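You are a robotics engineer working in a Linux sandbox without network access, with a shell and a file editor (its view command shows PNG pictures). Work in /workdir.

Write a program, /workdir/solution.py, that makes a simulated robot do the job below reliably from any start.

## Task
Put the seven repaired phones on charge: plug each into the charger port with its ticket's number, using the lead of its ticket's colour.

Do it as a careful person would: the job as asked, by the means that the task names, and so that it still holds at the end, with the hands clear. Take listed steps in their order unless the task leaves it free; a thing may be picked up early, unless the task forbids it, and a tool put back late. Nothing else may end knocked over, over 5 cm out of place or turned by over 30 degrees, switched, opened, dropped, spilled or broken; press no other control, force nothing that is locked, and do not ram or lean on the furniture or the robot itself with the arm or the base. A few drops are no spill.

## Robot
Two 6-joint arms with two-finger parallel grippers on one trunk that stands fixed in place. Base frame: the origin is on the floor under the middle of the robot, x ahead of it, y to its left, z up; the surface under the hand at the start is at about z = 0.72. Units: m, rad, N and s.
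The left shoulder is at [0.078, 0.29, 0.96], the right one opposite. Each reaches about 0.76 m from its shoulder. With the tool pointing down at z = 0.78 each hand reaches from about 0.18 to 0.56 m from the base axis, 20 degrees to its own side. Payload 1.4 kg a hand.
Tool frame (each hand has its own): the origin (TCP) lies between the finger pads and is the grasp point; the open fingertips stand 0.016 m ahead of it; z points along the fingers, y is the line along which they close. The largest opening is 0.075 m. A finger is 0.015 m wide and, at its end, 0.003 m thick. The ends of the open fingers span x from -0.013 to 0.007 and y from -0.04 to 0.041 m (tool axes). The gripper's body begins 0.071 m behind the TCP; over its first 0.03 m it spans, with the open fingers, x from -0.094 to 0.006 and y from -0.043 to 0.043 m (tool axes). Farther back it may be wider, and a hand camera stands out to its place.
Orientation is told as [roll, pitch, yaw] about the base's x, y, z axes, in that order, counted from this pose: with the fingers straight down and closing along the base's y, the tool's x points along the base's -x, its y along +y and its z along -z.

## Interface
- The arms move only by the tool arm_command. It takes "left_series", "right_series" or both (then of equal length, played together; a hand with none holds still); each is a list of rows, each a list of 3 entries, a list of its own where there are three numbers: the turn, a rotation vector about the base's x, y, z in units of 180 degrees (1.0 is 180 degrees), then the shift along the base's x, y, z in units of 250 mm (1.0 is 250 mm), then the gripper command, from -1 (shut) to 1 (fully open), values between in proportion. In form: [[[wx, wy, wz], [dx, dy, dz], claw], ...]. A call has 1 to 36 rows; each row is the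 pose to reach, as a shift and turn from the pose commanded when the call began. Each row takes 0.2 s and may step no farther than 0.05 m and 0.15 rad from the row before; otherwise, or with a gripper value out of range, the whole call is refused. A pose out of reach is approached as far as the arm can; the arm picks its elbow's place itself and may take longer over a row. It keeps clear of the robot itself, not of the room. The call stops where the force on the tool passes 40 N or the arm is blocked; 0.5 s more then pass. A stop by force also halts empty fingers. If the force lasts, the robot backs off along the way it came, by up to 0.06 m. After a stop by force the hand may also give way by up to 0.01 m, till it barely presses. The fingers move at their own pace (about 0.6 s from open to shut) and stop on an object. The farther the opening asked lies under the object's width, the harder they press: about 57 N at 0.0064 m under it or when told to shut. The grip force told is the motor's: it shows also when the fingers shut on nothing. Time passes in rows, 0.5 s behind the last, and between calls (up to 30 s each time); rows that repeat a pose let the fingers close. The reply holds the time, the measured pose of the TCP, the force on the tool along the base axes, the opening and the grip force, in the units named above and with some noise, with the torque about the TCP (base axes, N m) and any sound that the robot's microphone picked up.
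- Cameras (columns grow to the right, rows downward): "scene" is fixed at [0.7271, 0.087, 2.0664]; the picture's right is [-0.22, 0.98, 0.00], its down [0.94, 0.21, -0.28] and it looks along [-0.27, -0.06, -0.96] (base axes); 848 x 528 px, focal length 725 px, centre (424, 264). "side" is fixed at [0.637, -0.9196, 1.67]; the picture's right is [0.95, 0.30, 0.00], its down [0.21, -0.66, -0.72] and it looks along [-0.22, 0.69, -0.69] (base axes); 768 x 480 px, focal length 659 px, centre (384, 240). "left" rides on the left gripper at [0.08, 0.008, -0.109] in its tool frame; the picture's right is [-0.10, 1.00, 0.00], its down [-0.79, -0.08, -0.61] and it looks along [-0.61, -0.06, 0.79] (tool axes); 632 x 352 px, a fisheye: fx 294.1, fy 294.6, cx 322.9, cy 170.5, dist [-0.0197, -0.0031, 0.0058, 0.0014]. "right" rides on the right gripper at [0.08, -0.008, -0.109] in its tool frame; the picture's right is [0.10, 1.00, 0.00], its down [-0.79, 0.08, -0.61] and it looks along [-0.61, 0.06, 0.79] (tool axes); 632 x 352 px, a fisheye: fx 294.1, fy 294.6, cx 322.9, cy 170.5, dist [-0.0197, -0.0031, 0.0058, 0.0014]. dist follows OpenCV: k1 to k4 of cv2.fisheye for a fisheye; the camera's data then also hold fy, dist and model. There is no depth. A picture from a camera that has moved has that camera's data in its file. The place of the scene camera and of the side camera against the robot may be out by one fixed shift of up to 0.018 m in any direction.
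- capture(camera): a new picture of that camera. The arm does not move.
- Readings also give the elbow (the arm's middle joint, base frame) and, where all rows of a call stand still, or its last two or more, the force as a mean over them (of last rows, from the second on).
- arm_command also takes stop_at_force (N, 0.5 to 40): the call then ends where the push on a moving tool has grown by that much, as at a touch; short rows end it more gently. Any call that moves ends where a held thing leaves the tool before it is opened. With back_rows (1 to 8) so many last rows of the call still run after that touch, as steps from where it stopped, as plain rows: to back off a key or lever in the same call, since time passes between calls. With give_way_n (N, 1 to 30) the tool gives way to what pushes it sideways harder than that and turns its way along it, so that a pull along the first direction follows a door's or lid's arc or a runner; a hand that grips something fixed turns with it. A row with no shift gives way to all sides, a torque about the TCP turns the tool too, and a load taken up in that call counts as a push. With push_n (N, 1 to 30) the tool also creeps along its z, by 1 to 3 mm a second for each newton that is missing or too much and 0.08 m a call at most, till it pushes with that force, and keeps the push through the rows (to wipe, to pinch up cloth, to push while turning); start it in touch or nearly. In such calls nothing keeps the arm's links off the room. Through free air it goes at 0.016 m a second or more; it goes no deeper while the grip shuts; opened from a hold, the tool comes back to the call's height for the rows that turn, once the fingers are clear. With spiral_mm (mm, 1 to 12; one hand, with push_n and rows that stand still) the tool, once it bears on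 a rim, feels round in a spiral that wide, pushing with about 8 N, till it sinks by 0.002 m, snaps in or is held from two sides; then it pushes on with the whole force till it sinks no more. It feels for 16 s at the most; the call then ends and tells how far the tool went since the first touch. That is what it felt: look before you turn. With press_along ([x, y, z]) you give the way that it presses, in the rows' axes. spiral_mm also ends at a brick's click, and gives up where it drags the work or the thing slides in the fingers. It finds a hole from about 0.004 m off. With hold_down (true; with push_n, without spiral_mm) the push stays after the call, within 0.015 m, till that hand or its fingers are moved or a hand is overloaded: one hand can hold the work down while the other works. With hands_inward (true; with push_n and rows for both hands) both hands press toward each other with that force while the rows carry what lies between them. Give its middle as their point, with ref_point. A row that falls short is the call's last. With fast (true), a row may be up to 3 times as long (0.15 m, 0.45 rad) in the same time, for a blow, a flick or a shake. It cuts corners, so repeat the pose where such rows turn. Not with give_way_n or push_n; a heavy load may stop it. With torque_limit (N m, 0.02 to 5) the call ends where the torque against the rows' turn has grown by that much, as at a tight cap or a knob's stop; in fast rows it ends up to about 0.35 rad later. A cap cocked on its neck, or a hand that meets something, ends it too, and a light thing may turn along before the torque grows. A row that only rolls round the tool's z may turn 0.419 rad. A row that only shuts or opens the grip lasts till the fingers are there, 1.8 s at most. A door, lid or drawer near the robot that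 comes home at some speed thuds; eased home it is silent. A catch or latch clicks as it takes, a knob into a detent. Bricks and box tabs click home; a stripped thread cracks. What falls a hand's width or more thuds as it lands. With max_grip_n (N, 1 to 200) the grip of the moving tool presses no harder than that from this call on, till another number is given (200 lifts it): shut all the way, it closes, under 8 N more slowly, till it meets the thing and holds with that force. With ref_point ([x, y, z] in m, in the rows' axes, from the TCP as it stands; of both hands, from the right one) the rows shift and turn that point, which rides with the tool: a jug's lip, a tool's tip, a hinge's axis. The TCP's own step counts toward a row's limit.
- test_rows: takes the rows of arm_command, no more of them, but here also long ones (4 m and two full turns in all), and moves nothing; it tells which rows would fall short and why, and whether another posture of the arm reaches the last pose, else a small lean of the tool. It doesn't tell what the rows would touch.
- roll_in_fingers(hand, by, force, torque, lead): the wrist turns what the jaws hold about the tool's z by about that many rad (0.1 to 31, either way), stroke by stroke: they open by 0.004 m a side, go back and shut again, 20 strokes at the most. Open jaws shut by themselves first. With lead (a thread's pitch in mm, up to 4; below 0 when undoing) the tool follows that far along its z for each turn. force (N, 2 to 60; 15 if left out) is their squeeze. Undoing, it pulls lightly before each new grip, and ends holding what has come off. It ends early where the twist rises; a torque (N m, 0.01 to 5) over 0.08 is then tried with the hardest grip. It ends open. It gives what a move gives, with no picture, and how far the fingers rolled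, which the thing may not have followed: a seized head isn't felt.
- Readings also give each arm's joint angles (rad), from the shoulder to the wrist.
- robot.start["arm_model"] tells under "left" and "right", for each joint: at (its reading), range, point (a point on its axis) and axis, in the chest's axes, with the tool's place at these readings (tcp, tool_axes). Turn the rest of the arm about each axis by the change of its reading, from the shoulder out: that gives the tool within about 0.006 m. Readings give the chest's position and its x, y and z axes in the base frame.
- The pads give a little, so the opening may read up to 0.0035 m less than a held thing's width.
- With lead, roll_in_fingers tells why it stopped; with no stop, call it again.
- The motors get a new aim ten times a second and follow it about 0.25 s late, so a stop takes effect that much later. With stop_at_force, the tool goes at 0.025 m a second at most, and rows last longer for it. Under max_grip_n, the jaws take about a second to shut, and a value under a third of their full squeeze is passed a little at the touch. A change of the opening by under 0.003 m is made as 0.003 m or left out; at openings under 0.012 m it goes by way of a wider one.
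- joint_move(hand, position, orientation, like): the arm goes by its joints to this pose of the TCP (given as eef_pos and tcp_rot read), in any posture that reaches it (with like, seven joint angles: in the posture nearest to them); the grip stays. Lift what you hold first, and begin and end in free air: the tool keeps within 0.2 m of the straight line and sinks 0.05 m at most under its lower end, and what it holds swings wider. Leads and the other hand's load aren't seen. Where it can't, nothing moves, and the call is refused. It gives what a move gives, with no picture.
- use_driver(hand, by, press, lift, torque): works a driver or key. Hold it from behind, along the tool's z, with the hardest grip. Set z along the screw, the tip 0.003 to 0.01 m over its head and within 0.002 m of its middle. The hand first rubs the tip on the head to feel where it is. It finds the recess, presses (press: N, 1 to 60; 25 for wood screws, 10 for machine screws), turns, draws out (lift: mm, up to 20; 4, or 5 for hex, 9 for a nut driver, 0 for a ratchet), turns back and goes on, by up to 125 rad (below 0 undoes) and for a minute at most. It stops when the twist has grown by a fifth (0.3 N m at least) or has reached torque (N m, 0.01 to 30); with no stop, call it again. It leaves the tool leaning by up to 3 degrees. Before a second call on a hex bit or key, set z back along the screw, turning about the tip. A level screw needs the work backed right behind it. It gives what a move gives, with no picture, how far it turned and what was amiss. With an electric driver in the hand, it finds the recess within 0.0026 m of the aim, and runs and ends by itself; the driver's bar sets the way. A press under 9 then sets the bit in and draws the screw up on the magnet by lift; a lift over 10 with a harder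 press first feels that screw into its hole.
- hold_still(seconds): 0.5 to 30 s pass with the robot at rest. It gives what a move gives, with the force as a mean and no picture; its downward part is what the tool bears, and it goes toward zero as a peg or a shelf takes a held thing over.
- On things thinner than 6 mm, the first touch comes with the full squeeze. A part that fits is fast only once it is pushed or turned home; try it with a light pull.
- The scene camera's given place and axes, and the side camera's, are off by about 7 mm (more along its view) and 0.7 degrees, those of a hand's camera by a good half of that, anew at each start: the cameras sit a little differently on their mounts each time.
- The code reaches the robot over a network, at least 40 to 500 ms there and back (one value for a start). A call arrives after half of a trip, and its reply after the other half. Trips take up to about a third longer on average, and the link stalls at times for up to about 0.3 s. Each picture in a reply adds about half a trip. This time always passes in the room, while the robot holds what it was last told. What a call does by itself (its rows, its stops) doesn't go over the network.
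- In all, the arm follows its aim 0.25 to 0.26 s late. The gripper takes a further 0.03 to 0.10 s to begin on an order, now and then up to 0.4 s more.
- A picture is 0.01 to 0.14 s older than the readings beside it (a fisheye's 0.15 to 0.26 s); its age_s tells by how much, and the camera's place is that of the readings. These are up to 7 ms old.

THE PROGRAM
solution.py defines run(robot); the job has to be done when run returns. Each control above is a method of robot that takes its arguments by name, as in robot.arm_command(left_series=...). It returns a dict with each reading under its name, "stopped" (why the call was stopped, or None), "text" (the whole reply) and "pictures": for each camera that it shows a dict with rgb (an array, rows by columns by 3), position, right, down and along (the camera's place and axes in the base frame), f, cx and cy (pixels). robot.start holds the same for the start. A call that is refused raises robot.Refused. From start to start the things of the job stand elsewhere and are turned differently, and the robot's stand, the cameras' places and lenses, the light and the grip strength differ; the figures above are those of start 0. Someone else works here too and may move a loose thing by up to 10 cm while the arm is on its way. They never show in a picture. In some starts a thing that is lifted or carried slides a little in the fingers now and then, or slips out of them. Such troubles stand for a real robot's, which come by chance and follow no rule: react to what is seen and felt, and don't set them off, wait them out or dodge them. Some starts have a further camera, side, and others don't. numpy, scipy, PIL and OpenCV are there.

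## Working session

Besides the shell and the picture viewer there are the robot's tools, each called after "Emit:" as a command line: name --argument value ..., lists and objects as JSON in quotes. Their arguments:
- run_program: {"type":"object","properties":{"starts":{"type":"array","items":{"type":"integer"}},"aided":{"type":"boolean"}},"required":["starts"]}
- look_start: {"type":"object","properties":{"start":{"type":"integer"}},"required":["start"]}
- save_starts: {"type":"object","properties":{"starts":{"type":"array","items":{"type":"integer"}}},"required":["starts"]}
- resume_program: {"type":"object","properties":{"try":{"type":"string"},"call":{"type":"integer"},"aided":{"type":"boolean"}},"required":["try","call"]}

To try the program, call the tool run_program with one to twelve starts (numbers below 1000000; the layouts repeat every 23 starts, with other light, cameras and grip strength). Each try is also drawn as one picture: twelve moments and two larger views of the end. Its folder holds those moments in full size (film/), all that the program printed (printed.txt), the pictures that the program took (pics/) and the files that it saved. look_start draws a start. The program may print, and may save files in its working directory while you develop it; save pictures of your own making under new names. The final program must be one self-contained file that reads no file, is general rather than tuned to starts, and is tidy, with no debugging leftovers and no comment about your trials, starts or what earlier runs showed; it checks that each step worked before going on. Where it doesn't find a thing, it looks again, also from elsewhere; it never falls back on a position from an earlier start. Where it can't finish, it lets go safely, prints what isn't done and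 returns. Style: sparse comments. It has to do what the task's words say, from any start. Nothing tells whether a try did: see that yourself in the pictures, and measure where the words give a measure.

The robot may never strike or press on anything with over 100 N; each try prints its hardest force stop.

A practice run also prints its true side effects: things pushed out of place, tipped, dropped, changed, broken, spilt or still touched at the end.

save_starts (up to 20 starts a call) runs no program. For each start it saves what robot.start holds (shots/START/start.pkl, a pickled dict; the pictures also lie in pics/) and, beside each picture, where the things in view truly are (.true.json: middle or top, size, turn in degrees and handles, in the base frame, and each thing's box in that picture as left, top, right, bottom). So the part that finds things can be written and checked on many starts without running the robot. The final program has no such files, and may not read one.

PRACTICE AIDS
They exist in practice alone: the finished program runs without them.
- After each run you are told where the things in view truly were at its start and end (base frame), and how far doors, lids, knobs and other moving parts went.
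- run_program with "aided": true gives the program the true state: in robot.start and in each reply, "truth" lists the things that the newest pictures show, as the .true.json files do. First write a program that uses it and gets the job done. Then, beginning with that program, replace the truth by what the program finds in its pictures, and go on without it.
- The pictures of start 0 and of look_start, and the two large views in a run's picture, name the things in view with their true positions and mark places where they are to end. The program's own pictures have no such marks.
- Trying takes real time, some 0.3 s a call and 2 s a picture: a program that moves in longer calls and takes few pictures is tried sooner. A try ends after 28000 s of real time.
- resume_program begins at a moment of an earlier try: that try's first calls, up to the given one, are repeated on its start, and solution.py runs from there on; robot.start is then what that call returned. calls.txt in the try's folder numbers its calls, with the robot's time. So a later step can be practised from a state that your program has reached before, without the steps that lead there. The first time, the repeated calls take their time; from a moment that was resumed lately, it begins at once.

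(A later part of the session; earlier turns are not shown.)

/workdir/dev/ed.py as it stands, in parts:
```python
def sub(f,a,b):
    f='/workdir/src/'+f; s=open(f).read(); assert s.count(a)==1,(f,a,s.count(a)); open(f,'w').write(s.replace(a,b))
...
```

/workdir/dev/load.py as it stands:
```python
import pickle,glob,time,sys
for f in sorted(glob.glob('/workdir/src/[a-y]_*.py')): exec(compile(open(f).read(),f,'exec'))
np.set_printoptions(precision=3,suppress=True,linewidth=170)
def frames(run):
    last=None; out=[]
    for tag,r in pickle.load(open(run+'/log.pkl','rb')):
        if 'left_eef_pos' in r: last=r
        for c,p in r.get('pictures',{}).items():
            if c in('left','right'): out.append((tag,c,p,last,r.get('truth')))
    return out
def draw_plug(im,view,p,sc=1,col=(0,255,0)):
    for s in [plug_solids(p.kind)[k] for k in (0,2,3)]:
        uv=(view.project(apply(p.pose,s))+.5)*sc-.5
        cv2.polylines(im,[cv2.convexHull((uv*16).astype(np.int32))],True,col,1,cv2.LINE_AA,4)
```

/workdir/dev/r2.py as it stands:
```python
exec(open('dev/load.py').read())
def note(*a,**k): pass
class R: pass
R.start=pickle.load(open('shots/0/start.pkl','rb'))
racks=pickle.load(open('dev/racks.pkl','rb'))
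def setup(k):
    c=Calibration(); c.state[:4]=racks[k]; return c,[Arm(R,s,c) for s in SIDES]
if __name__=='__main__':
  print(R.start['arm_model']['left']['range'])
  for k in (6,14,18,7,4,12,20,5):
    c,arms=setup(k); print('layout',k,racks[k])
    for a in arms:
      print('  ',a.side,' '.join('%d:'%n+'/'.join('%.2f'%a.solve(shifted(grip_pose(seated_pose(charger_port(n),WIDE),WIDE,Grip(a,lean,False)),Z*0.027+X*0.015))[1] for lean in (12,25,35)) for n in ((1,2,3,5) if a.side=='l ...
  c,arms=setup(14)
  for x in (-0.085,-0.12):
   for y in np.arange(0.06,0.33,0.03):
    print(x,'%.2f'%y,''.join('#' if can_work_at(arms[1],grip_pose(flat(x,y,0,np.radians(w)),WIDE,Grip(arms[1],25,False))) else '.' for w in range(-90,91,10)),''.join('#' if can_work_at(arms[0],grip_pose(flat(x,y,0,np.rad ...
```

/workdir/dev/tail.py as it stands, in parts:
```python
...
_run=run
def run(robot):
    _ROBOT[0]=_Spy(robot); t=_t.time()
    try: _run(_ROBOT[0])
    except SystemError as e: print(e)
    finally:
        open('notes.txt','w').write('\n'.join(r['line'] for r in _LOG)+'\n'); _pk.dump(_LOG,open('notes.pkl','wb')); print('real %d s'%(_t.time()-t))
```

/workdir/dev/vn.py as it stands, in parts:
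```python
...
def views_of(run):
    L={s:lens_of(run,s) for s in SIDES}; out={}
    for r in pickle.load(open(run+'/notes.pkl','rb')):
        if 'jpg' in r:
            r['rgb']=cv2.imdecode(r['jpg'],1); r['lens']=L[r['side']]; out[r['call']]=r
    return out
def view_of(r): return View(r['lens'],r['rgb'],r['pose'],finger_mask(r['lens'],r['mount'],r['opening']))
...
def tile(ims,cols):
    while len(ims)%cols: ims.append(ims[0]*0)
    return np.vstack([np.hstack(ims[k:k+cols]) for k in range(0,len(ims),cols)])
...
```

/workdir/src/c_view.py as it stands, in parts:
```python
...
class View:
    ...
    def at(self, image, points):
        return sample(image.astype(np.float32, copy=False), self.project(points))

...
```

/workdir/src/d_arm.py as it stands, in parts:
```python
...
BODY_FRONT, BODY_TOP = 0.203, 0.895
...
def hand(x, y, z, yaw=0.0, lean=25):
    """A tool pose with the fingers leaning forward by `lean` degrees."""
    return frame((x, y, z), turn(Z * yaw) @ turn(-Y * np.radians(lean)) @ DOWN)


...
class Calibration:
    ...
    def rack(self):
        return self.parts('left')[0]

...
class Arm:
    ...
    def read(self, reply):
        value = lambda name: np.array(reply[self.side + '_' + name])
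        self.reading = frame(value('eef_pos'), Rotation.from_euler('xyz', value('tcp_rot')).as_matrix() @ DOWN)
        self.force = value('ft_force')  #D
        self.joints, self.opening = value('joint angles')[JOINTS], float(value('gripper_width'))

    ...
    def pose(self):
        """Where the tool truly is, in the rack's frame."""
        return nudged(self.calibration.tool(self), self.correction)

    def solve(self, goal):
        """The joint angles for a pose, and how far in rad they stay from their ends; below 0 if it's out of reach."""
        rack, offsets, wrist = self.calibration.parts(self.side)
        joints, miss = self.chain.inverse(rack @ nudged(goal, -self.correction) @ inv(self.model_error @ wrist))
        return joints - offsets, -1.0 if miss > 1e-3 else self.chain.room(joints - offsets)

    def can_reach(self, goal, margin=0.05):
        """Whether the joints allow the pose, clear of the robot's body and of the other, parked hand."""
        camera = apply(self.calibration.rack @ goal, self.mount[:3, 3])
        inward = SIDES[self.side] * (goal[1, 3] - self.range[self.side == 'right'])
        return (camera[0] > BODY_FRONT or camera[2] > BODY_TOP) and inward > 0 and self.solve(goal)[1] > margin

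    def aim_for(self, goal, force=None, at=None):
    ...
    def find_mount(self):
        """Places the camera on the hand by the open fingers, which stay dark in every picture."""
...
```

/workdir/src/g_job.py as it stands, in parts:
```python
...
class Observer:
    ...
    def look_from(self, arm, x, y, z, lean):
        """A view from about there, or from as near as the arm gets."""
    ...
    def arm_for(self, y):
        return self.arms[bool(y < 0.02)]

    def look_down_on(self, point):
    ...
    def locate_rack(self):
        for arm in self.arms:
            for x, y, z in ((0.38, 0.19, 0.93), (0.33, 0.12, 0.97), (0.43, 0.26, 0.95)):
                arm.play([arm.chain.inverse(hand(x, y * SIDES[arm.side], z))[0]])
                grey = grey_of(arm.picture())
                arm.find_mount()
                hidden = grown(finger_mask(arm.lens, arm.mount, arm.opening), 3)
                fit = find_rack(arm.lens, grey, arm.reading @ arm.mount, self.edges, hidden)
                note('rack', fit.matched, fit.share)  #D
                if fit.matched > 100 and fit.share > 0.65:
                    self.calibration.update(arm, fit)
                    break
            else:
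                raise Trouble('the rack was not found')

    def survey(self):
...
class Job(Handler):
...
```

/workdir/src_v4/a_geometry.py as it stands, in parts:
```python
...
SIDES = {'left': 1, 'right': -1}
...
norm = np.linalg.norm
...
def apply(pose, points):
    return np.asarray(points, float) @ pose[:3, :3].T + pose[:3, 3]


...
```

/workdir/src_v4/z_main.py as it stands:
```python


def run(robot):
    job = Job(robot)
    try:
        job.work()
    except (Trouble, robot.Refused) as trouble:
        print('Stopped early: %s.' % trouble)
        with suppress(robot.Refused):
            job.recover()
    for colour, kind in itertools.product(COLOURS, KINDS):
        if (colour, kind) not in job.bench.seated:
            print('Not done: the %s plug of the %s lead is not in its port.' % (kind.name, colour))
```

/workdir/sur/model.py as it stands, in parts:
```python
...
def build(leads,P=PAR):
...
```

```bash
cd /workdir; cp -r src src_v5; cat > dev/r3.py <<'E'
exec(open('dev/r2.py').read().split("if __name__")[0])
for k in (22,0,14,1):
    c,arms=setup(k); print(k,racks[k])
    for z,lean in ((0.2,-12),(0.2,-20),(0.17,-20),(0.17,-30),(0.22,-25)):
        row=[]
        for a,y in ((0,0.33),(0,0.12),(1,-0.06),(1,-0.27)):
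            xs=[x for x in np.arange(-0.24,-0.05,0.02) if arms[a].can_reach(hand(x,y,z,lean=lean))]
            row.append('%.2f..%.2f'%(min(xs),max(xs)) if xs else 'none')
        print('  ',z,lean,row)
E
python3 dev/r3.py
```

```text
22 [ 0.43  -0.069 -0.001 -0.031]
   0.2 -12 ['-0.24..-0.06', '-0.24..-0.10', '-0.24..-0.06', '-0.24..-0.06']
   0.2 -20 ['-0.24..-0.10', '-0.24..-0.14', '-0.24..-0.10', '-0.24..-0.08']
   0.17 -20 ['-0.24..-0.06', '-0.24..-0.12', '-0.24..-0.08', '-0.24..-0.06']
   0.17 -30 ['-0.24..-0.12', '-0.24..-0.18', '-0.24..-0.14', '-0.24..-0.12']
   0.22 -25 ['-0.24..-0.18', '-0.24..-0.22', '-0.24..-0.18', '-0.24..-0.16']
0 [ 0.496 -0.059  0.003  0.012]
   0.2 -12 ['-0.24..-0.10', '-0.24..-0.16', '-0.24..-0.14', '-0.24..-0.10']
   0.2 -20 ['-0.24..-0.16', '-0.24..-0.20', '-0.24..-0.18', '-0.24..-0.16']
   0.17 -20 ['-0.24..-0.12', '-0.24..-0.18', '-0.24..-0.16', '-0.24..-0.12']
   0.17 -30 ['-0.24..-0.18', '-0.24..-0.22', '-0.24..-0.22', '-0.24..-0.20']
   0.22 -25 ['-0.24..-0.24', 'none', 'none', '-0.24..-0.24']
14 [ 0.555 -0.16   0.003  0.013]
   0.2 -12 ['-0.24..-0.16', 'none', '-0.24..-0.16', '-0.24..-0.18']
   0.2 -20 ['-0.24..-0.22', 'none', '-0.24..-0.22', '-0.24..-0.24']
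   0.17 -20 ['-0.24..-0.20', 'none', '-0.24..-0.18', '-0.24..-0.20']
   0.17 -30 ['none', 'none', 'none', 'none']
   0.22 -25 ['none', 'none', 'none', 'none']
1 [ 0.447  0.038  0.003 -0.018]
   0.2 -12 ['-0.24..-0.06', '-0.24..-0.08', '-0.24..-0.12', '-0.24..-0.06']
   0.2 -20 ['-0.24..-0.12', '-0.24..-0.12', '-0.24..-0.18', '-0.24..-0.10']
   0.17 -20 ['-0.24..-0.08', '-0.24..-0.10', '-0.24..-0.14', '-0.24..-0.08']
   0.17 -30 ['-0.24..-0.14', '-0.24..-0.16', '-0.24..-0.20', '-0.24..-0.14']
   0.22 -25 ['-0.24..-0.20', '-0.24..-0.20', '-0.24..-0.24', '-0.24..-0.20']
```

```bash
cd /workdir; cat dev/ed.py; python3 - <<'E'
exec(open('dev/ed.py').read())
sub('src/d_arm.py','''        camera = apply(self.calibration.rack @ goal, self.mount[:3, 3])
        inward = SIDES[self.side] * (goal[1, 3] - self.range[self.side == 'right'])
        return (camera[0] > BODY_FRONT or camera[2] > BODY_TOP) and inward > 0 and self.solve(goal)[1] > margin
''','''        x, _, z = apply(self.calibration.rack @ goal, [self.mount[:3, 3], (0.03, 0, 0.02)]).T
        inward = SIDES[self.side] * (goal[1, 3] - self.range[self.side == 'right'])
        return all((x > BODY_FRONT) | (z > BODY_TOP)) and inward > 0 and self.solve(goal)[1] > margin
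''')
sub('src/g_job.py','''        return self.arms[bool(y < 0.02)]
''','''        return self.arms[bool(y + self.calibration.rack[1, 3] < 0)]

    def look_at_bights(self, y):
        return self.look_from(self.arm_for(y), -0.24, y, 0.17, -15)
''')
sub('src/g_job.py','''            arm.find_mount()
        for slot''','''            views += [self.look_at_bights(y) for y in (0.12, 0.33, -0.08, -0.28) if self.arm_for(y) is arm]
            arm.find_mount()
        for slot''')
open('dev/probe_main.py','w').write('''

def run(robot):
    job = Job(robot)
    job.locate_rack()
    job.survey()
''')
E
dev/build.sh dev/probe_main.py
```

```text
def sub(f,a,b):
    f='/workdir/src/'+f; s=open(f).read(); assert s.count(a)==1,(f,a,s.count(a)); open(f,'w').write(s.replace(a,b))
def between(f,a,b,new):
    f='/workdir/src/'+f; s=open(f).read(); assert s.count(a)==1,(f,a,s.count(a)); i=s.index(a); j=s.index(b,i+1) if b else len(s); open(f,'w').write(s[:i]+new+s[j:])
Traceback (most recent call last):
  File "<stdin>", line 2, in <module>
  File "<string>", line 2, in sub
FileNotFoundError: [Errno 2] No such file or directory: '/workdir/src/src/d_arm.py'
cat: dev/probe_main.py: No such file or directory
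```

Emit:
run_program --starts '[30,33,34,35,37,6,1,22]'

```text
start 30: the program crashed; ended at 0 s after 0 calls; force stops 0; side effects: none; picture: runs/026_start30/film.png
truly, at the start (base frame, m): green lead middle [0.36, 0.05, 0.722]; wide green plug middle [0.482, 0.093, 0.724], turned -82.0 degrees; narrow green plug middle [0.49, 0.045, 0.723], turned -82.0 degrees; red lead middle [0.358, 0.295, 0.722]; wide red plug middle [0.485, 0.277, 0.724], turned -109.0 degrees; narrow red plug middle [0.47, 0.232, 0.723], turned -109.0 degrees; white lead middle [0.376, -0.251, 0.724]; wide white plug middle [0.473, -0.166, 0.724], turned -57.0 degrees; narrow white plug middle [0.498, -0.207, 0.723], turned -58.0 degrees; purple lead middle [0.369, -0.386, 0.724]; wide purple plug middle [0.485, -0.434, 0.724], turned -123.0 degrees; narrow purple plug middle [0.464, -0.478, 0.723], turned -121.0 degrees; yellow lead middle [0.344, -0.365, 0.724]; wide yellow plug middle [0.458, -0.309, 0.724], turned -78.0 degrees; narrow yellow plug middle [0.475, -0.354, 0.724], turned -77.0 degrees; blue lead middle [0.294, 0.13, 0.722]
truly, at the end (base frame, m): green lead middle [0.36, 0.05, 0.722]; wide green plug middle [0.482, 0.093, 0.724], turned -82.0 degrees; narrow green plug middle [0.49, 0.045, 0.723], turned -82.0 degrees; red lead middle [0.358, 0.295, 0.722]; wide red plug middle [0.485, 0.277, 0.724], turned -109.0 degrees; narrow red plug middle [0.47, 0.232, 0.723], turned -109.0 degrees; white lead middle [0.376, -0.251, 0.724]; wide white plug middle [0.473, -0.166, 0.724], turned -57.0 degrees; narrow white plug middle [0.498, -0.207, 0.723], turned -58.0 degrees; purple lead middle [0.369, -0.386, 0.724]; wide purple plug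 middle [0.485, -0.434, 0.724], turned -123.0 degrees; narrow purple plug middle [0.464, -0.478, 0.723], turned -121.0 degrees; yellow lead middle [0.344, -0.365, 0.724]; wide yellow plug middle [0.458, -0.309, 0.724], turned -78.0 degrees; narrow yellow plug middle [0.475, -0.354, 0.724], turned -77.0 degrees; blue lead middle [0.294, 0.13, 0.722]
Traceback (most recent call last):
  File "solution.py", line 1687, in <module>
    _run=run
         ^^^
NameError: name 'run' is not defined

start 33: the program crashed; ended at 0 s after 0 calls; force stops 0; side effects: none; picture: runs/026_start33/film.png
truly, at the start (base frame, m): green lead middle [0.302, 0.093, 0.722]; wide green plug middle [0.425, 0.134, 0.724], turned -82.0 degrees; narrow green plug middle [0.431, 0.087, 0.723], turned -82.0 degrees; red lead middle [0.303, 0.311, 0.723]; wide red plug middle [0.41, 0.381, 0.724], turned -62.0 degrees; narrow red plug middle [0.43, 0.337, 0.723], turned -71.0 degrees; white lead middle [0.283, -0.123, 0.723]; wide white plug middle [0.402, -0.076, 0.725], turned -79.0 degrees; narrow white plug middle [0.413, -0.122, 0.723], turned -80.0 degrees; purple lead middle [0.323, -0.291, 0.722]; wide purple plug middle [0.452, -0.299, 0.724], turned -104.0 degrees; narrow purple plug middle [0.441, -0.346, 0.723], turned -104.0 degrees; yellow lead middle [0.273, -0.158, 0.723]; wide yellow plug middle [0.403, -0.177, 0.724], turned -100.0 degrees; narrow yellow plug middle [0.383, -0.219, 0.723], turned -108.0 degrees; blue lead middle [0.285, 0.229, 0.722]
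truly, at the end (base frame, m): green lead middle [0.302, 0.093, 0.722]; wide green plug middle [0.425, 0.134, 0.724], turned -82.0 degrees; narrow green plug middle [0.431, 0.087, 0.723], turned -82.0 degrees; red lead middle [0.303, 0.311, 0.723]; wide red plug middle [0.41, 0.381, 0.724], turned -62.0 degrees; narrow red plug middle [0.43, 0.337, 0.723], turned -71.0 degrees; white lead middle [0.283, -0.123, 0.723]; wide white plug middle [0.402, -0.076, 0.725], turned -79.0 degrees; narrow white plug middle [0.413, -0.122, 0.723], turned -80.0 degrees; purple lead middle [0.323, -0.291, 0.722]; wide purple plug middle [0.452, -0.299, 0.724], turned -104.0 degrees; narrow purple plug middle [0.441, -0.346, 0.723], turned -104.0 degrees; yellow lead middle [0.273, -0.158, 0.723]; wide yellow plug middle [0.403, -0.177, 0.724], turned -100.0 degrees; narrow yellow plug middle [0.383, -0.219, 0.723], turned -108.0 degrees; blue lead middle [0.285, 0.229, 0.722]
Traceback (most recent call last):
  File "solution.py", line 1687, in <module>
    _run=run
         ^^^
NameError: name 'run' is not defined

start 34: the program crashed; ended at 0 s after 0 calls; force stops 0; side effects: none; picture: runs/026_start34/film.png
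truly, at the start (base frame, m): green lead middle [0.333, 0.106, 0.724]; wide green plug middle [0.459, 0.097, 0.724], turned -107.0 degrees; narrow green plug middle [0.451, 0.048, 0.723], turned -105.0 degrees; red lead middle [0.307, 0.245, 0.722]; wide red plug middle [0.406, 0.328, 0.724], turned -60.0 degrees; narrow red plug middle [0.43, 0.286, 0.723], turned -60.0 degrees; white lead middle [0.368, -0.052, 0.723]; wide white plug middle [0.495, -0.097, 0.724], turned -120.0 degrees; narrow white plug middle [0.461, -0.133, 0.724], turned -118.0 degrees; purple lead middle [0.33, -0.365, 0.722]; wide purple plug middle [0.459, -0.369, 0.724], turned -102.0 degrees; narrow purple plug middle [0.449, -0.416, 0.723], turned -102.0 degrees; yellow lead middle [0.349, -0.199, 0.722]; wide yellow plug middle [0.477, -0.209, 0.724], turned -105.0 degrees; narrow yellow plug middle [0.465, -0.256, 0.723], turned -106.0 degrees; blue lead middle [0.292, 0.124, 0.723]
truly, at the end (base frame, m): green lead middle [0.333, 0.106, 0.724]; wide green plug middle [0.459, 0.097, 0.724], turned -107.0 degrees; narrow green plug middle [0.451, 0.048, 0.723], turned -105.0 degrees; red lead middle [0.307, 0.245, 0.722]; wide red plug middle [0.406, 0.328, 0.724], turned -60.0 degrees; narrow red plug middle [0.43, 0.286, 0.723], turned -60.0 degrees; white lead middle [0.368, -0.052, 0.723]; wide white plug middle [0.495, -0.097, 0.724], turned -120.0 degrees; narrow white plug middle [0.461, -0.133, 0.724], turned -118.0 degrees; purple lead middle [0.33, -0.365, 0.722]; wide purple plug middle [0.459, -0.369, 0.724], turned -102.0 degrees; narrow purple plug middle [0.449, -0.416, 0.723], turned -102.0 degrees; yellow lead middle [0.349, -0.199, 0.722]; wide yellow plug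 middle [0.477, -0.209, 0.724], turned -105.0 degrees; narrow yellow plug middle [0.465, -0.256, 0.723], turned -106.0 degrees; blue lead middle [0.292, 0.124, 0.723]
Traceback (most recent call last):
  File "solution.py", line 1687, in <module>
    _run=run
         ^^^
NameError: name 'run' is not defined

start 35: the program crashed; ended at 0 s after 0 calls; force stops 0; side effects: none; picture: runs/026_start35/film.png
truly, at the start (base frame, m): green lead middle [0.265, 0.123, 0.722]; wide green plug middle [0.389, 0.087, 0.724], turned -117.0 degrees; narrow green plug middle [0.367, 0.045, 0.723], turned -117.0 degrees; red lead middle [0.229, 0.337, 0.722]; wide red plug middle [0.358, 0.329, 0.724], turned -104.0 degrees; narrow red plug middle [0.346, 0.282, 0.723], turned -104.0 degrees; white lead middle [0.218, -0.205, 0.723]; wide white plug middle [0.342, -0.168, 0.724], turned -84.0 degrees; narrow white plug middle [0.346, -0.216, 0.723], turned -84.0 degrees; purple lead middle [0.166, -0.355, 0.721]; wide purple plug middle [0.295, -0.358, 0.724], turned -102.0 degrees; narrow purple plug middle [0.285, -0.405, 0.723], turned -102.0 degrees; yellow lead middle [0.247, -0.286, 0.723]; wide yellow plug middle [0.375, -0.303, 0.724], turned -108.0 degrees; narrow yellow plug middle [0.36, -0.348, 0.723], turned -109.0 degrees; blue lead middle [0.179, 0.203, 0.722]
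truly, at the end (base frame, m): green lead middle [0.265, 0.123, 0.722]; wide green plug middle [0.389, 0.087, 0.724], turned -117.0 degrees; narrow green plug middle [0.367, 0.045, 0.723], turned -117.0 degrees; red lead middle [0.229, 0.337, 0.722]; wide red plug middle [0.358, 0.329, 0.724], turned -104.0 degrees; narrow red plug middle [0.346, 0.282, 0.723], turned -104.0 degrees; white lead middle [0.218, -0.205, 0.723]; wide white plug middle [0.342, -0.168, 0.724], turned -84.0 degrees; narrow white plug middle [0.346, -0.216, 0.723], turned -84.0 degrees; purple lead middle [0.166, -0.355, 0.721]; wide purple plug middle [0.295, -0.358, 0.724], turned -102.0 degrees; narrow purple plug middle [0.285, -0.405, 0.723], turned -102.0 degrees; yellow lead middle [0.247, -0.286, 0.723]; wide yellow plug middle [0.375, -0.303, 0.724], turned -108.0 degrees; narrow yellow plug middle [0.36, -0.348, 0.723], turned -109.0 degrees; blue lead middle [0.179, 0.203, 0.722]
Traceback (most recent call last):
  File "solution.py", line 1687, in <module>
    _run=run
         ^^^
NameError: name 'run' is not defined

start 37: the program crashed; ended at 0 s after 0 calls; force stops 0; side effects: none; picture: runs/026_start37/film.png
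truly, at the start (base frame, m): green lead middle [0.352, 0.051, 0.722]; wide green plug middle [0.48, 0.046, 0.724], turned -103.0 degrees; narrow green plug middle [0.472, -0.001, 0.723], turned -103.0 degrees; red lead middle [0.377, 0.259, 0.722]; wide red plug middle [0.497, 0.213, 0.724], turned -122.0 degrees; narrow red plug middle [0.472, 0.172, 0.723], turned -122.0 degrees; white lead middle [0.308, -0.184, 0.723]; wide white plug middle [0.415, -0.205, 0.724], turned -117.0 degrees; narrow white plug middle [0.439, -0.245, 0.723], turned -111.0 degrees; purple lead middle [0.357, -0.549, 0.722]; wide purple plug middle [0.455, -0.465, 0.724], turned -60.0 degrees; narrow purple plug middle [0.479, -0.507, 0.723], turned -60.0 degrees; yellow lead middle [0.331, -0.331, 0.722]; wide yellow plug middle [0.459, -0.311, 0.724], turned -92.0 degrees; narrow yellow plug middle [0.457, -0.359, 0.723], turned -92.0 degrees; blue lead middle [0.27, 0.125, 0.722]
truly, at the end (base frame, m): green lead middle [0.352, 0.051, 0.722]; wide green plug middle [0.48, 0.046, 0.724], turned -103.0 degrees; narrow green plug middle [0.472, -0.001, 0.723], turned -103.0 degrees; red lead middle [0.377, 0.259, 0.722]; wide red plug middle [0.497, 0.213, 0.724], turned -122.0 degrees; narrow red plug middle [0.472, 0.172, 0.723], turned -122.0 degrees; white lead middle [0.308, -0.184, 0.723]; wide white plug middle [0.415, -0.205, 0.724], turned -117.0 degrees; narrow white plug middle [0.439, -0.245, 0.723], turned -111.0 degrees; purple lead middle [0.357, -0.549, 0.722]; wide purple plug middle [0.455, -0.465, 0.724], turned -60.0 degrees; narrow purple plug middle [0.479, -0.507, 0.723], turned -60.0 degrees; yellow lead middle [0.331, -0.331, 0.722]; wide yellow plug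 middle [0.459, -0.311, 0.724], turned -92.0 degrees; narrow yellow plug middle [0.457, -0.359, 0.723], turned -92.0 degrees; blue lead middle [0.27, 0.125, 0.722]
Traceback (most recent call last):
  File "solution.py", line 1687, in <module>
    _run=run
         ^^^
NameError: name 'run' is not defined

start 6: the program crashed; ended at 0 s after 0 calls; force stops 0; side effects: none; picture: runs/026_start6/film.png
truly, at the start (base frame, m): green lead middle [0.331, -0.053, 0.722]; wide green plug middle [0.438, 0.018, 0.724], turned -65.0 degrees; narrow green plug middle [0.454, -0.019, 0.723], turned -73.0 degrees; red lead middle [0.351, 0.241, 0.723]; wide red plug middle [0.475, 0.271, 0.724], turned -89.0 degrees; narrow red plug middle [0.481, 0.222, 0.724], turned -90.0 degrees; white lead middle [0.3, -0.245, 0.723]; wide white plug middle [0.427, -0.206, 0.724], turned -81.0 degrees; narrow white plug middle [0.424, -0.25, 0.723], turned -84.0 degrees; purple lead middle [0.336, -0.487, 0.722]; wide purple plug middle [0.45, -0.425, 0.724], turned -72.0 degrees; narrow purple plug middle [0.464, -0.471, 0.723], turned -72.0 degrees; yellow lead middle [0.359, -0.317, 0.723]; wide yellow plug middle [0.488, -0.322, 0.724], turned -104.0 degrees; narrow yellow plug middle [0.478, -0.369, 0.723], turned -104.0 degrees; blue lead middle [0.38, 0.216, 0.724]
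truly, at the end (base frame, m): green lead middle [0.331, -0.053, 0.722]; wide green plug middle [0.438, 0.018, 0.724], turned -65.0 degrees; narrow green plug middle [0.454, -0.019, 0.723], turned -73.0 degrees; red lead middle [0.351, 0.241, 0.723]; wide red plug middle [0.475, 0.271, 0.724], turned -89.0 degrees; narrow red plug middle [0.481, 0.222, 0.724], turned -90.0 degrees; white lead middle [0.3, -0.245, 0.723]; wide white plug middle [0.427, -0.206, 0.724], turned -81.0 degrees; narrow white plug middle [0.424, -0.25, 0.723], turned -84.0 degrees; purple lead middle [0.336, -0.487, 0.722]; wide purple plug middle [0.45, -0.425, 0.724], turned -72.0 degrees; narrow purple plug middle [0.464, -0.471, 0.723], turned -72.0 degrees; yellow lead middle [0.359, -0.317, 0.723]; wide yellow plug middle [0.488, -0.322, 0.724], turned -104.0 degrees; narrow yellow plug middle [0.478, -0.369, 0.723], turned -104.0 degrees; blue lead middle [0.38, 0.216, 0.724]
Traceback (most recent call last):
  File "solution.py", line 1687, in <module>
    _run=run
         ^^^
NameError: name 'run' is not defined

start 1: the program crashed; ended at 0 s after 0 calls; force stops 0; side effects: none; picture: runs/026_start1/film.png
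truly, at the start (base frame, m): green lead middle [0.2, 0.175, 0.722]; wide green plug middle [0.321, 0.22, 0.724], turned -80.0 degrees; narrow green plug middle [0.327, 0.178, 0.724], turned -74.0 degrees; red lead middle [0.153, 0.412, 0.721]; wide red plug middle [0.277, 0.448, 0.724], turned -84.0 degrees; narrow red plug middle [0.281, 0.4, 0.723], turned -84.0 degrees; white lead middle [0.224, -0.042, 0.722]; wide white plug middle [0.351, -0.021, 0.724], turned -91.0 degrees; narrow white plug middle [0.35, -0.069, 0.723], turned -91.0 degrees; purple lead middle [0.186, -0.318, 0.722]; wide purple plug middle [0.284, -0.235, 0.724], turned -61.0 degrees; narrow purple plug middle [0.308, -0.277, 0.723], turned -61.0 degrees; yellow lead middle [0.242, -0.166, 0.722]; wide yellow plug middle [0.371, -0.168, 0.724], turned -102.0 degrees; narrow yellow plug middle [0.361, -0.215, 0.723], turned -102.0 degrees; blue lead middle [0.256, 0.3, 0.722]
truly, at the end (base frame, m): green lead middle [0.2, 0.175, 0.722]; wide green plug middle [0.321, 0.22, 0.724], turned -80.0 degrees; narrow green plug middle [0.327, 0.178, 0.724], turned -74.0 degrees; red lead middle [0.153, 0.412, 0.721]; wide red plug middle [0.277, 0.448, 0.724], turned -84.0 degrees; narrow red plug middle [0.281, 0.4, 0.723], turned -84.0 degrees; white lead middle [0.224, -0.042, 0.722]; wide white plug middle [0.351, -0.021, 0.724], turned -91.0 degrees; narrow white plug middle [0.35, -0.069, 0.723], turned -91.0 degrees; purple lead middle [0.186, -0.318, 0.722]; wide purple plug middle [0.284, -0.235, 0.724], turned -61.0 degrees; narrow purple plug middle [0.308, -0.277, 0.723], turned -61.0 degrees; yellow lead middle [0.242, -0.166, 0.722]; wide yellow plug middle [0.371, -0.168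, 0.724], turned -102.0 degrees; narrow yellow plug middle [0.361, -0.215, 0.723], turned -102.0 degrees; blue lead middle [0.256, 0.3, 0.722]
Traceback (most recent call last):
  File "solution.py", line 1687, in <module>
    _run=run
         ^^^
NameError: name 'run' is not defined

start 22: the program crashed; ended at 0 s after 0 calls; force stops 0; side effects: none; picture: runs/026_start22/film.png
truly, at the start (base frame, m): green lead middle [0.23, 0.069, 0.724]; wide green plug middle [0.357, 0.095, 0.724], turned -89.0 degrees; narrow green plug middle [0.356, 0.046, 0.724], turned -88.0 degrees; red lead middle [0.187, 0.244, 0.723]; wide red plug middle [0.275, 0.343, 0.725], turned -51.0 degrees; narrow red plug middle [0.306, 0.293, 0.724], turned -60.0 degrees; white lead middle [0.269, -0.103, 0.722]; wide white plug middle [0.398, -0.107, 0.724], turned -102.0 degrees; narrow white plug middle [0.388, -0.154, 0.723], turned -102.0 degrees; purple lead middle [0.224, -0.445, 0.722]; wide purple plug middle [0.313, -0.352, 0.724], turned -54.0 degrees; narrow purple plug middle [0.341, -0.391, 0.723], turned -54.0 degrees; yellow lead middle [0.215, -0.246, 0.722]; wide yellow plug middle [0.34, -0.215, 0.724], turned -87.0 degrees; narrow yellow plug middle [0.343, -0.263, 0.723], turned -87.0 degrees; blue lead middle [0.26, 0.251, 0.723]
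truly, at the end (base frame, m): green lead middle [0.23, 0.069, 0.724]; wide green plug middle [0.357, 0.095, 0.724], turned -89.0 degrees; narrow green plug middle [0.356, 0.046, 0.724], turned -88.0 degrees; red lead middle [0.187, 0.244, 0.723]; wide red plug middle [0.275, 0.343, 0.725], turned -51.0 degrees; narrow red plug middle [0.306, 0.293, 0.724], turned -60.0 degrees; white lead middle [0.269, -0.103, 0.722]; wide white plug middle [0.398, -0.107, 0.724], turned -102.0 degrees; narrow white plug middle [0.388, -0.154, 0.723], turned -102.0 degrees; purple lead middle [0.224, -0.445, 0.722]; wide purple plug middle [0.313, -0.352, 0.724], turned -54.0 degrees; narrow purple plug middle [0.341, -0.391, 0.723], turned -54.0 degrees; yellow lead middle [0.215, -0.246, 0.722]; wide yellow plug middle [0.34, -0.215, 0.724], turned -87.0 degrees; narrow yellow plug middle [0.343, -0.263, 0.723], turned -87.0 degrees; blue lead middle [0.26, 0.251, 0.723]
Traceback (most recent call last):
  File "solution.py", line 1687, in <module>
    _run=run
         ^^^
NameError: name 'run' is not defined
```

```bash
cd /workdir; python3 - <<'E'
exec(open('dev/ed.py').read())
sub('d_arm.py','''        camera = apply(self.calibration.rack @ goal, self.mount[:3, 3])
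        inward = SIDES[self.side] * (goal[1, 3] - self.range[self.side == 'right'])
        return (camera[0] > BODY_FRONT or camera[2] > BODY_TOP) and inward > 0 and self.solve(goal)[1] > margin
''','''        x, _, z = apply(self.calibration.rack @ goal, [self.mount[:3, 3], (0.03, 0, 0.02)]).T
        inward = SIDES[self.side] * (goal[1, 3] - self.range[self.side == 'right'])
        return all((x > BODY_FRONT) | (z > BODY_TOP)) and inward > 0 and self.solve(goal)[1] > margin
''')
sub('g_job.py','''        return self.arms[bool(y < 0.02)]
''','''        return self.arms[bool(y + self.calibration.rack[1, 3] < 0)]

    def look_at_bights(self, y):
        return self.look_from(self.arm_for(y), -0.24, y, 0.17, -15)
''')
sub('g_job.py','''            arm.find_mount()
        for slot''','''            views += [self.look_at_bights(y) for y in (0.12, 0.33, -0.08, -0.28) if self.arm_for(y) is arm]
            arm.find_mount()
        for slot''')
open('dev/probe_main.py','w').write('''

def run(robot):
    job = Job(robot)
    job.locate_rack()
    job.survey()
''')
E
cat > dev/build.sh <<'E'
#!/bin/bash
# build.sh [main file]
set -e
cd /workdir; cat src/[a-y]_*.py ${1:-src/z_main.py} dev/tail.py > /tmp/sol.py; python3 -c "
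import runpy; assert 'run' in runpy.run_path('/tmp/sol.py')"; python3 -m pyflakes /tmp/sol.py 2>/dev/null | grep -i undefined || true; cp /tmp/sol.py solution.py; echo built
E
dev/build.sh dev/probe_main.py; python3 -c "import pyflakes"
```

```text
built
Traceback (most recent call last):
  File "<string>", line 1, in <module>
    import pyflakes
ModuleNotFoundError: No module named 'pyflakes'
```

Emit:
run_program --starts '[30,33,34,35,37,1]'

```text
start 30: the program ran to its end; ended at 62 s after 30 calls; force stops 0; side effects: none; picture: runs/027_start30/film.png
truly, at the start (base frame, m): green lead middle [0.36, 0.05, 0.722]; wide green plug middle [0.482, 0.093, 0.724], turned -82.0 degrees; narrow green plug middle [0.49, 0.045, 0.723], turned -82.0 degrees; red lead middle [0.358, 0.295, 0.722]; wide red plug middle [0.485, 0.277, 0.724], turned -109.0 degrees; narrow red plug middle [0.47, 0.232, 0.723], turned -109.0 degrees; white lead middle [0.376, -0.251, 0.724]; wide white plug middle [0.473, -0.166, 0.724], turned -57.0 degrees; narrow white plug middle [0.498, -0.207, 0.723], turned -58.0 degrees; purple lead middle [0.369, -0.386, 0.724]; wide purple plug middle [0.485, -0.434, 0.724], turned -123.0 degrees; narrow purple plug middle [0.464, -0.478, 0.723], turned -121.0 degrees; yellow lead middle [0.344, -0.365, 0.724]; wide yellow plug middle [0.458, -0.309, 0.724], turned -78.0 degrees; narrow yellow plug middle [0.475, -0.354, 0.724], turned -77.0 degrees; blue lead middle [0.294, 0.13, 0.722]
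truly, at the end (base frame, m): green lead middle [0.36, 0.05, 0.722]; wide green plug middle [0.482, 0.093, 0.724], turned -82.0 degrees; narrow green plug middle [0.49, 0.045, 0.723], turned -82.0 degrees; red lead middle [0.358, 0.295, 0.722]; wide red plug middle [0.485, 0.277, 0.724], turned -109.0 degrees; narrow red plug middle [0.47, 0.232, 0.723], turned -109.0 degrees; white lead middle [0.376, -0.251, 0.724]; wide white plug middle [0.473, -0.166, 0.724], turned -57.0 degrees; narrow white plug middle [0.498, -0.207, 0.723], turned -58.0 degrees; purple lead middle [0.369, -0.386, 0.724]; wide purple plug middle [0.485, -0.434, 0.724], turned -123.0 degrees; narrow purple plug middle [0.464, -0.478, 0.723], turned -121.0 degrees; yellow lead middle [0.344, -0.365, 0.724]; wide yellow plug middle [0.458, -0.309, 0.724], turned -78.0 degrees; narrow yellow plug middle [0.475, -0.354, 0.724], turned -77.0 degrees; blue lead middle [0.294, 0.13, 0.722]
real 49 s

start 33: the program ran to its end; ended at 46 s after 26 calls; force stops 0; side effects: none; picture: runs/027_start33/film.png
truly, at the start (base frame, m): green lead middle [0.302, 0.093, 0.722]; wide green plug middle [0.425, 0.134, 0.724], turned -82.0 degrees; narrow green plug middle [0.431, 0.087, 0.723], turned -82.0 degrees; red lead middle [0.303, 0.311, 0.723]; wide red plug middle [0.41, 0.381, 0.724], turned -62.0 degrees; narrow red plug middle [0.43, 0.337, 0.723], turned -71.0 degrees; white lead middle [0.283, -0.123, 0.723]; wide white plug middle [0.402, -0.076, 0.725], turned -79.0 degrees; narrow white plug middle [0.413, -0.122, 0.723], turned -80.0 degrees; purple lead middle [0.323, -0.291, 0.722]; wide purple plug middle [0.452, -0.299, 0.724], turned -104.0 degrees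; narrow purple plug middle [0.441, -0.346, 0.723], turned -104.0 degrees; yellow lead middle [0.273, -0.158, 0.723]; wide yellow plug middle [0.403, -0.177, 0.724], turned -100.0 degrees; narrow yellow plug middle [0.383, -0.219, 0.723], turned -108.0 degrees; blue lead middle [0.285, 0.229, 0.722]
truly, at the end (base frame, m): green lead middle [0.302, 0.093, 0.722]; wide green plug middle [0.425, 0.134, 0.724], turned -82.0 degrees; narrow green plug middle [0.431, 0.087, 0.723], turned -82.0 degrees; red lead middle [0.303, 0.311, 0.723]; wide red plug middle [0.41, 0.381, 0.724], turned -62.0 degrees; narrow red plug middle [0.43, 0.337, 0.723], turned -71.0 degrees; white lead middle [0.283, -0.123, 0.723]; wide white plug middle [0.402, -0.076, 0.725], turned -79.0 degrees; narrow white plug middle [0.413, -0.122, 0.723], turned -80.0 degrees; purple lead middle [0.323, -0.291, 0.722]; wide purple plug middle [0.452, -0.299, 0.724], turned -104.0 degrees; narrow purple plug middle [0.441, -0.346, 0.723], turned -104.0 degrees; yellow lead middle [0.273, -0.158, 0.723]; wide yellow plug middle [0.403, -0.177, 0.724], turned -100.0 degrees; narrow yellow plug middle [0.383, -0.219, 0.723], turned -108.0 degrees; blue lead middle [0.285, 0.229, 0.722]
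real 38 s

start 34: the program ran to its end; ended at 55 s after 26 calls; force stops 0; side effects: none; picture: runs/027_start34/film.png
truly, at the start (base frame, m): green lead middle [0.333, 0.106, 0.724]; wide green plug middle [0.459, 0.097, 0.724], turned -107.0 degrees; narrow green plug middle [0.451, 0.048, 0.723], turned -105.0 degrees; red lead middle [0.307, 0.245, 0.722]; wide red plug middle [0.406, 0.328, 0.724], turned -60.0 degrees; narrow red plug middle [0.43, 0.286, 0.723], turned -60.0 degrees; white lead middle [0.368, -0.052, 0.723]; wide white plug middle [0.495, -0.097, 0.724], turned -120.0 degrees; narrow white plug middle [0.461, -0.133, 0.724], turned -118.0 degrees; purple lead middle [0.33, -0.365, 0.722]; wide purple plug middle [0.459, -0.369, 0.724], turned -102.0 degrees; narrow purple plug middle [0.449, -0.416, 0.723], turned -102.0 degrees; yellow lead middle [0.349, -0.199, 0.722]; wide yellow plug middle [0.477, -0.209, 0.724], turned -105.0 degrees; narrow yellow plug middle [0.465, -0.256, 0.723], turned -106.0 degrees; blue lead middle [0.292, 0.124, 0.723]
truly, at the end (base frame, m): green lead middle [0.333, 0.106, 0.724]; wide green plug middle [0.459, 0.097, 0.724], turned -107.0 degrees; narrow green plug middle [0.451, 0.048, 0.723], turned -105.0 degrees; red lead middle [0.307, 0.245, 0.722]; wide red plug middle [0.406, 0.328, 0.724], turned -60.0 degrees; narrow red plug middle [0.43, 0.286, 0.723], turned -60.0 degrees; white lead middle [0.368, -0.052, 0.723]; wide white plug middle [0.495, -0.097, 0.724], turned -120.0 degrees; narrow white plug middle [0.461, -0.133, 0.724], turned -118.0 degrees; purple lead middle [0.33, -0.365, 0.722]; wide purple plug middle [0.459, -0.369, 0.724], turned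 -102.0 degrees; narrow purple plug middle [0.449, -0.416, 0.723], turned -102.0 degrees; yellow lead middle [0.349, -0.199, 0.722]; wide yellow plug middle [0.477, -0.209, 0.724], turned -105.0 degrees; narrow yellow plug middle [0.465, -0.256, 0.723], turned -106.0 degrees; blue lead middle [0.292, 0.124, 0.723]
real 46 s

start 35: the program ran to its end; ended at 46 s after 26 calls; force stops 0; side effects: none; picture: runs/027_start35/film.png
truly, at the start (base frame, m): green lead middle [0.265, 0.123, 0.722]; wide green plug middle [0.389, 0.087, 0.724], turned -117.0 degrees; narrow green plug middle [0.367, 0.045, 0.723], turned -117.0 degrees; red lead middle [0.229, 0.337, 0.722]; wide red plug middle [0.358, 0.329, 0.724], turned -104.0 degrees; narrow red plug middle [0.346, 0.282, 0.723], turned -104.0 degrees; white lead middle [0.218, -0.205, 0.723]; wide white plug middle [0.342, -0.168, 0.724], turned -84.0 degrees; narrow white plug middle [0.346, -0.216, 0.723], turned -84.0 degrees; purple lead middle [0.166, -0.355, 0.721]; wide purple plug middle [0.295, -0.358, 0.724], turned -102.0 degrees; narrow purple plug middle [0.285, -0.405, 0.723], turned -102.0 degrees; yellow lead middle [0.247, -0.286, 0.723]; wide yellow plug middle [0.375, -0.303, 0.724], turned -108.0 degrees; narrow yellow plug middle [0.36, -0.348, 0.723], turned -109.0 degrees; blue lead middle [0.179, 0.203, 0.722]
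truly, at the end (base frame, m): green lead middle [0.265, 0.123, 0.722]; wide green plug middle [0.389, 0.087, 0.724], turned -117.0 degrees; narrow green plug middle [0.367, 0.045, 0.723], turned -117.0 degrees; red lead middle [0.229, 0.337, 0.722]; wide red plug middle [0.358, 0.329, 0.724], turned -104.0 degrees; narrow red plug middle [0.346, 0.282, 0.723], turned -104.0 degrees; white lead middle [0.218, -0.205, 0.723]; wide white plug middle [0.342, -0.168, 0.724], turned -84.0 degrees; narrow white plug middle [0.346, -0.216, 0.723], turned -84.0 degrees; purple lead middle [0.166, -0.355, 0.721]; wide purple plug middle [0.295, -0.358, 0.724], turned -102.0 degrees; narrow purple plug middle [0.285, -0.405, 0.723], turned -102.0 degrees; yellow lead middle [0.247, -0.286, 0.723]; wide yellow plug middle [0.375, -0.303, 0.724], turned -108.0 degrees; narrow yellow plug middle [0.36, -0.348, 0.723], turned -109.0 degrees; blue lead middle [0.179, 0.203, 0.722]
real 39 s

start 37: the program ran to its end; ended at 48 s after 26 calls; force stops 0; side effects: none; picture: runs/027_start37/film.png
truly, at the start (base frame, m): green lead middle [0.352, 0.051, 0.722]; wide green plug middle [0.48, 0.046, 0.724], turned -103.0 degrees; narrow green plug middle [0.472, -0.001, 0.723], turned -103.0 degrees; red lead middle [0.377, 0.259, 0.722]; wide red plug middle [0.497, 0.213, 0.724], turned -122.0 degrees; narrow red plug middle [0.472, 0.172, 0.723], turned -122.0 degrees; white lead middle [0.308, -0.184, 0.723]; wide white plug middle [0.415, -0.205, 0.724], turned -117.0 degrees; narrow white plug middle [0.439, -0.245, 0.723], turned -111.0 degrees; purple lead middle [0.357, -0.549, 0.722]; wide purple plug middle [0.455, -0.465, 0.724],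 turned -60.0 degrees; narrow purple plug middle [0.479, -0.507, 0.723], turned -60.0 degrees; yellow lead middle [0.331, -0.331, 0.722]; wide yellow plug middle [0.459, -0.311, 0.724], turned -92.0 degrees; narrow yellow plug middle [0.457, -0.359, 0.723], turned -92.0 degrees; blue lead middle [0.27, 0.125, 0.722]
truly, at the end (base frame, m): green lead middle [0.352, 0.051, 0.722]; wide green plug middle [0.48, 0.046, 0.724], turned -103.0 degrees; narrow green plug middle [0.472, -0.001, 0.723], turned -103.0 degrees; red lead middle [0.377, 0.259, 0.722]; wide red plug middle [0.497, 0.213, 0.724], turned -122.0 degrees; narrow red plug middle [0.472, 0.172, 0.723], turned -122.0 degrees; white lead middle [0.308, -0.184, 0.723]; wide white plug middle [0.415, -0.205, 0.724], turned -117.0 degrees; narrow white plug middle [0.439, -0.245, 0.723], turned -111.0 degrees; purple lead middle [0.357, -0.549, 0.722]; wide purple plug middle [0.455, -0.465, 0.724], turned -60.0 degrees; narrow purple plug middle [0.479, -0.507, 0.723], turned -60.0 degrees; yellow lead middle [0.331, -0.331, 0.722]; wide yellow plug middle [0.459, -0.311, 0.724], turned -92.0 degrees; narrow yellow plug middle [0.457, -0.359, 0.723], turned -92.0 degrees; blue lead middle [0.27, 0.125, 0.722]
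real 38 s

start 1: the program ran to its end; ended at 53 s after 26 calls; force stops 0; side effects: none; picture: runs/027_start1/film.png
truly, at the start (base frame, m): green lead middle [0.2, 0.175, 0.722]; wide green plug middle [0.321, 0.22, 0.724], turned -80.0 degrees; narrow green plug middle [0.327, 0.178, 0.724], turned -74.0 degrees; red lead middle [0.153, 0.412, 0.721]; wide red plug middle [0.277, 0.448, 0.724], turned -84.0 degrees; narrow red plug middle [0.281, 0.4, 0.723], turned -84.0 degrees; white lead middle [0.224, -0.042, 0.722]; wide white plug middle [0.351, -0.021, 0.724], turned -91.0 degrees; narrow white plug middle [0.35, -0.069, 0.723], turned -91.0 degrees; purple lead middle [0.186, -0.318, 0.722]; wide purple plug middle [0.284, -0.235, 0.724], turned -61.0 degrees; narrow purple plug middle [0.308, -0.277, 0.723], turned -61.0 degrees; yellow lead middle [0.242, -0.166, 0.722]; wide yellow plug middle [0.371, -0.168, 0.724], turned -102.0 degrees; narrow yellow plug middle [0.361, -0.215, 0.723], turned -102.0 degrees; blue lead middle [0.256, 0.3, 0.722]
truly, at the end (base frame, m): green lead middle [0.2, 0.175, 0.722]; wide green plug middle [0.321, 0.22, 0.724], turned -80.0 degrees; narrow green plug middle [0.327, 0.178, 0.724], turned -74.0 degrees; red lead middle [0.153, 0.412, 0.721]; wide red plug middle [0.277, 0.448, 0.724], turned -84.0 degrees; narrow red plug middle [0.281, 0.4, 0.723], turned -84.0 degrees; white lead middle [0.224, -0.042, 0.722]; wide white plug middle [0.351, -0.021, 0.724], turned -91.0 degrees; narrow white plug middle [0.35, -0.069, 0.723], turned -91.0 degrees; purple lead middle [0.186, -0.318, 0.722]; wide purple plug middle [0.284, -0.235, 0.724], turned -61.0 degrees; narrow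 purple plug middle [0.308, -0.277, 0.723], turned -61.0 degrees; yellow lead middle [0.242, -0.166, 0.722]; wide yellow plug middle [0.371, -0.168, 0.724], turned -102.0 degrees; narrow yellow plug middle [0.361, -0.215, 0.723], turned -102.0 degrees; blue lead middle [0.256, 0.3, 0.722]
real 43 s
```

```bash
cd /workdir; cat > dev/ov.py <<'E'
exec(open('/workdir/dev/vn.py').read().split("if __name__")[0])
def note(*a,**k): pass
def views(run): return {c:view_of(r) for c,r in views_of(run).items()}
def topdown(vs,cell=0.002):
    y,x=np.meshgrid(np.arange(0.56,-0.48,-cell),np.arange(0.02,-0.36,-cell)); P=np.dstack([x,y,0*x+0.002])
    best=np.zeros(x.shape); im=np.zeros(x.shape+(3,))
    for v in vs:
        ray=v.pose[:3,3]-P; w=(v.at(v.open,P)>.99)*ray[...,2]/norm(ray,axis=2)**3
        m=w>best; im[m]=v.at(v.rgb,P)[m]; best[m]=w[m]
    return im[...,::-1].astype(np.uint8)
if __name__=='__main__':
    ims=[]
    for s in (30,33,34,35,37,1):
        run='runs/027_start%d'%s; V=views(run); ims.append(topdown(V.values(),0.0016))
        print(s,[l.split()[0]+':'+l.split()[3]+'/'+l.split()[4][:4] for l in open(run+'/notes.txt') if ' look ' in l])
    cv2.imwrite('v/a.png',tile(ims,2))
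E
python3 dev/ov.py
```

```text
30 ['7:171/0.85', '9:202/0.94', '11:233/0.98', '13:19/1', '15:88/0.96', '18:159/0.82', '20:225/0.94', '22:254/0.97', '24:68/1', '26:37/0.88', '28:103/0.93', '30:183/0.88']
33 ['7:166/0.83', '9:197/0.92', '11:222/0.97', '13:22/1', '15:82/0.85', '18:159/0.81', '20:218/0.91', '22:242/0.96', '24:32/0.82', '26:95/0.87']
34 ['7:168/0.85', '9:211/0.97', '11:236/0.96', '13:26/0.89', '15:102/0.96', '18:166/0.85', '20:229/0.94', '22:264/0.98', '24:34/0.87', '26:99/0.93']
35 ['7:164/0.86', '9:208/0.95', '11:220/0.96', '13:66/1', '15:112/0.94', '18:167/0.84', '20:224/0.94', '22:219/0.93', '24:128/0.92', '26:133/0.93']
37 ['7:172/0.86', '9:208/0.97', '11:245/0.96', '13:98/0.97', '16:171/0.86', '18:232/0.94', '20:254/0.95', '22:65/0.97', '24:30/0.78', '26:100/0.89']
1 ['7:184/0.92', '9:204/0.94', '11:240/0.96', '13:70/0.95', '15:119/0.96', '18:173/0.89', '20:221/0.90', '22:247/0.95', '24:77/0.90', '26:128/0.92']
```

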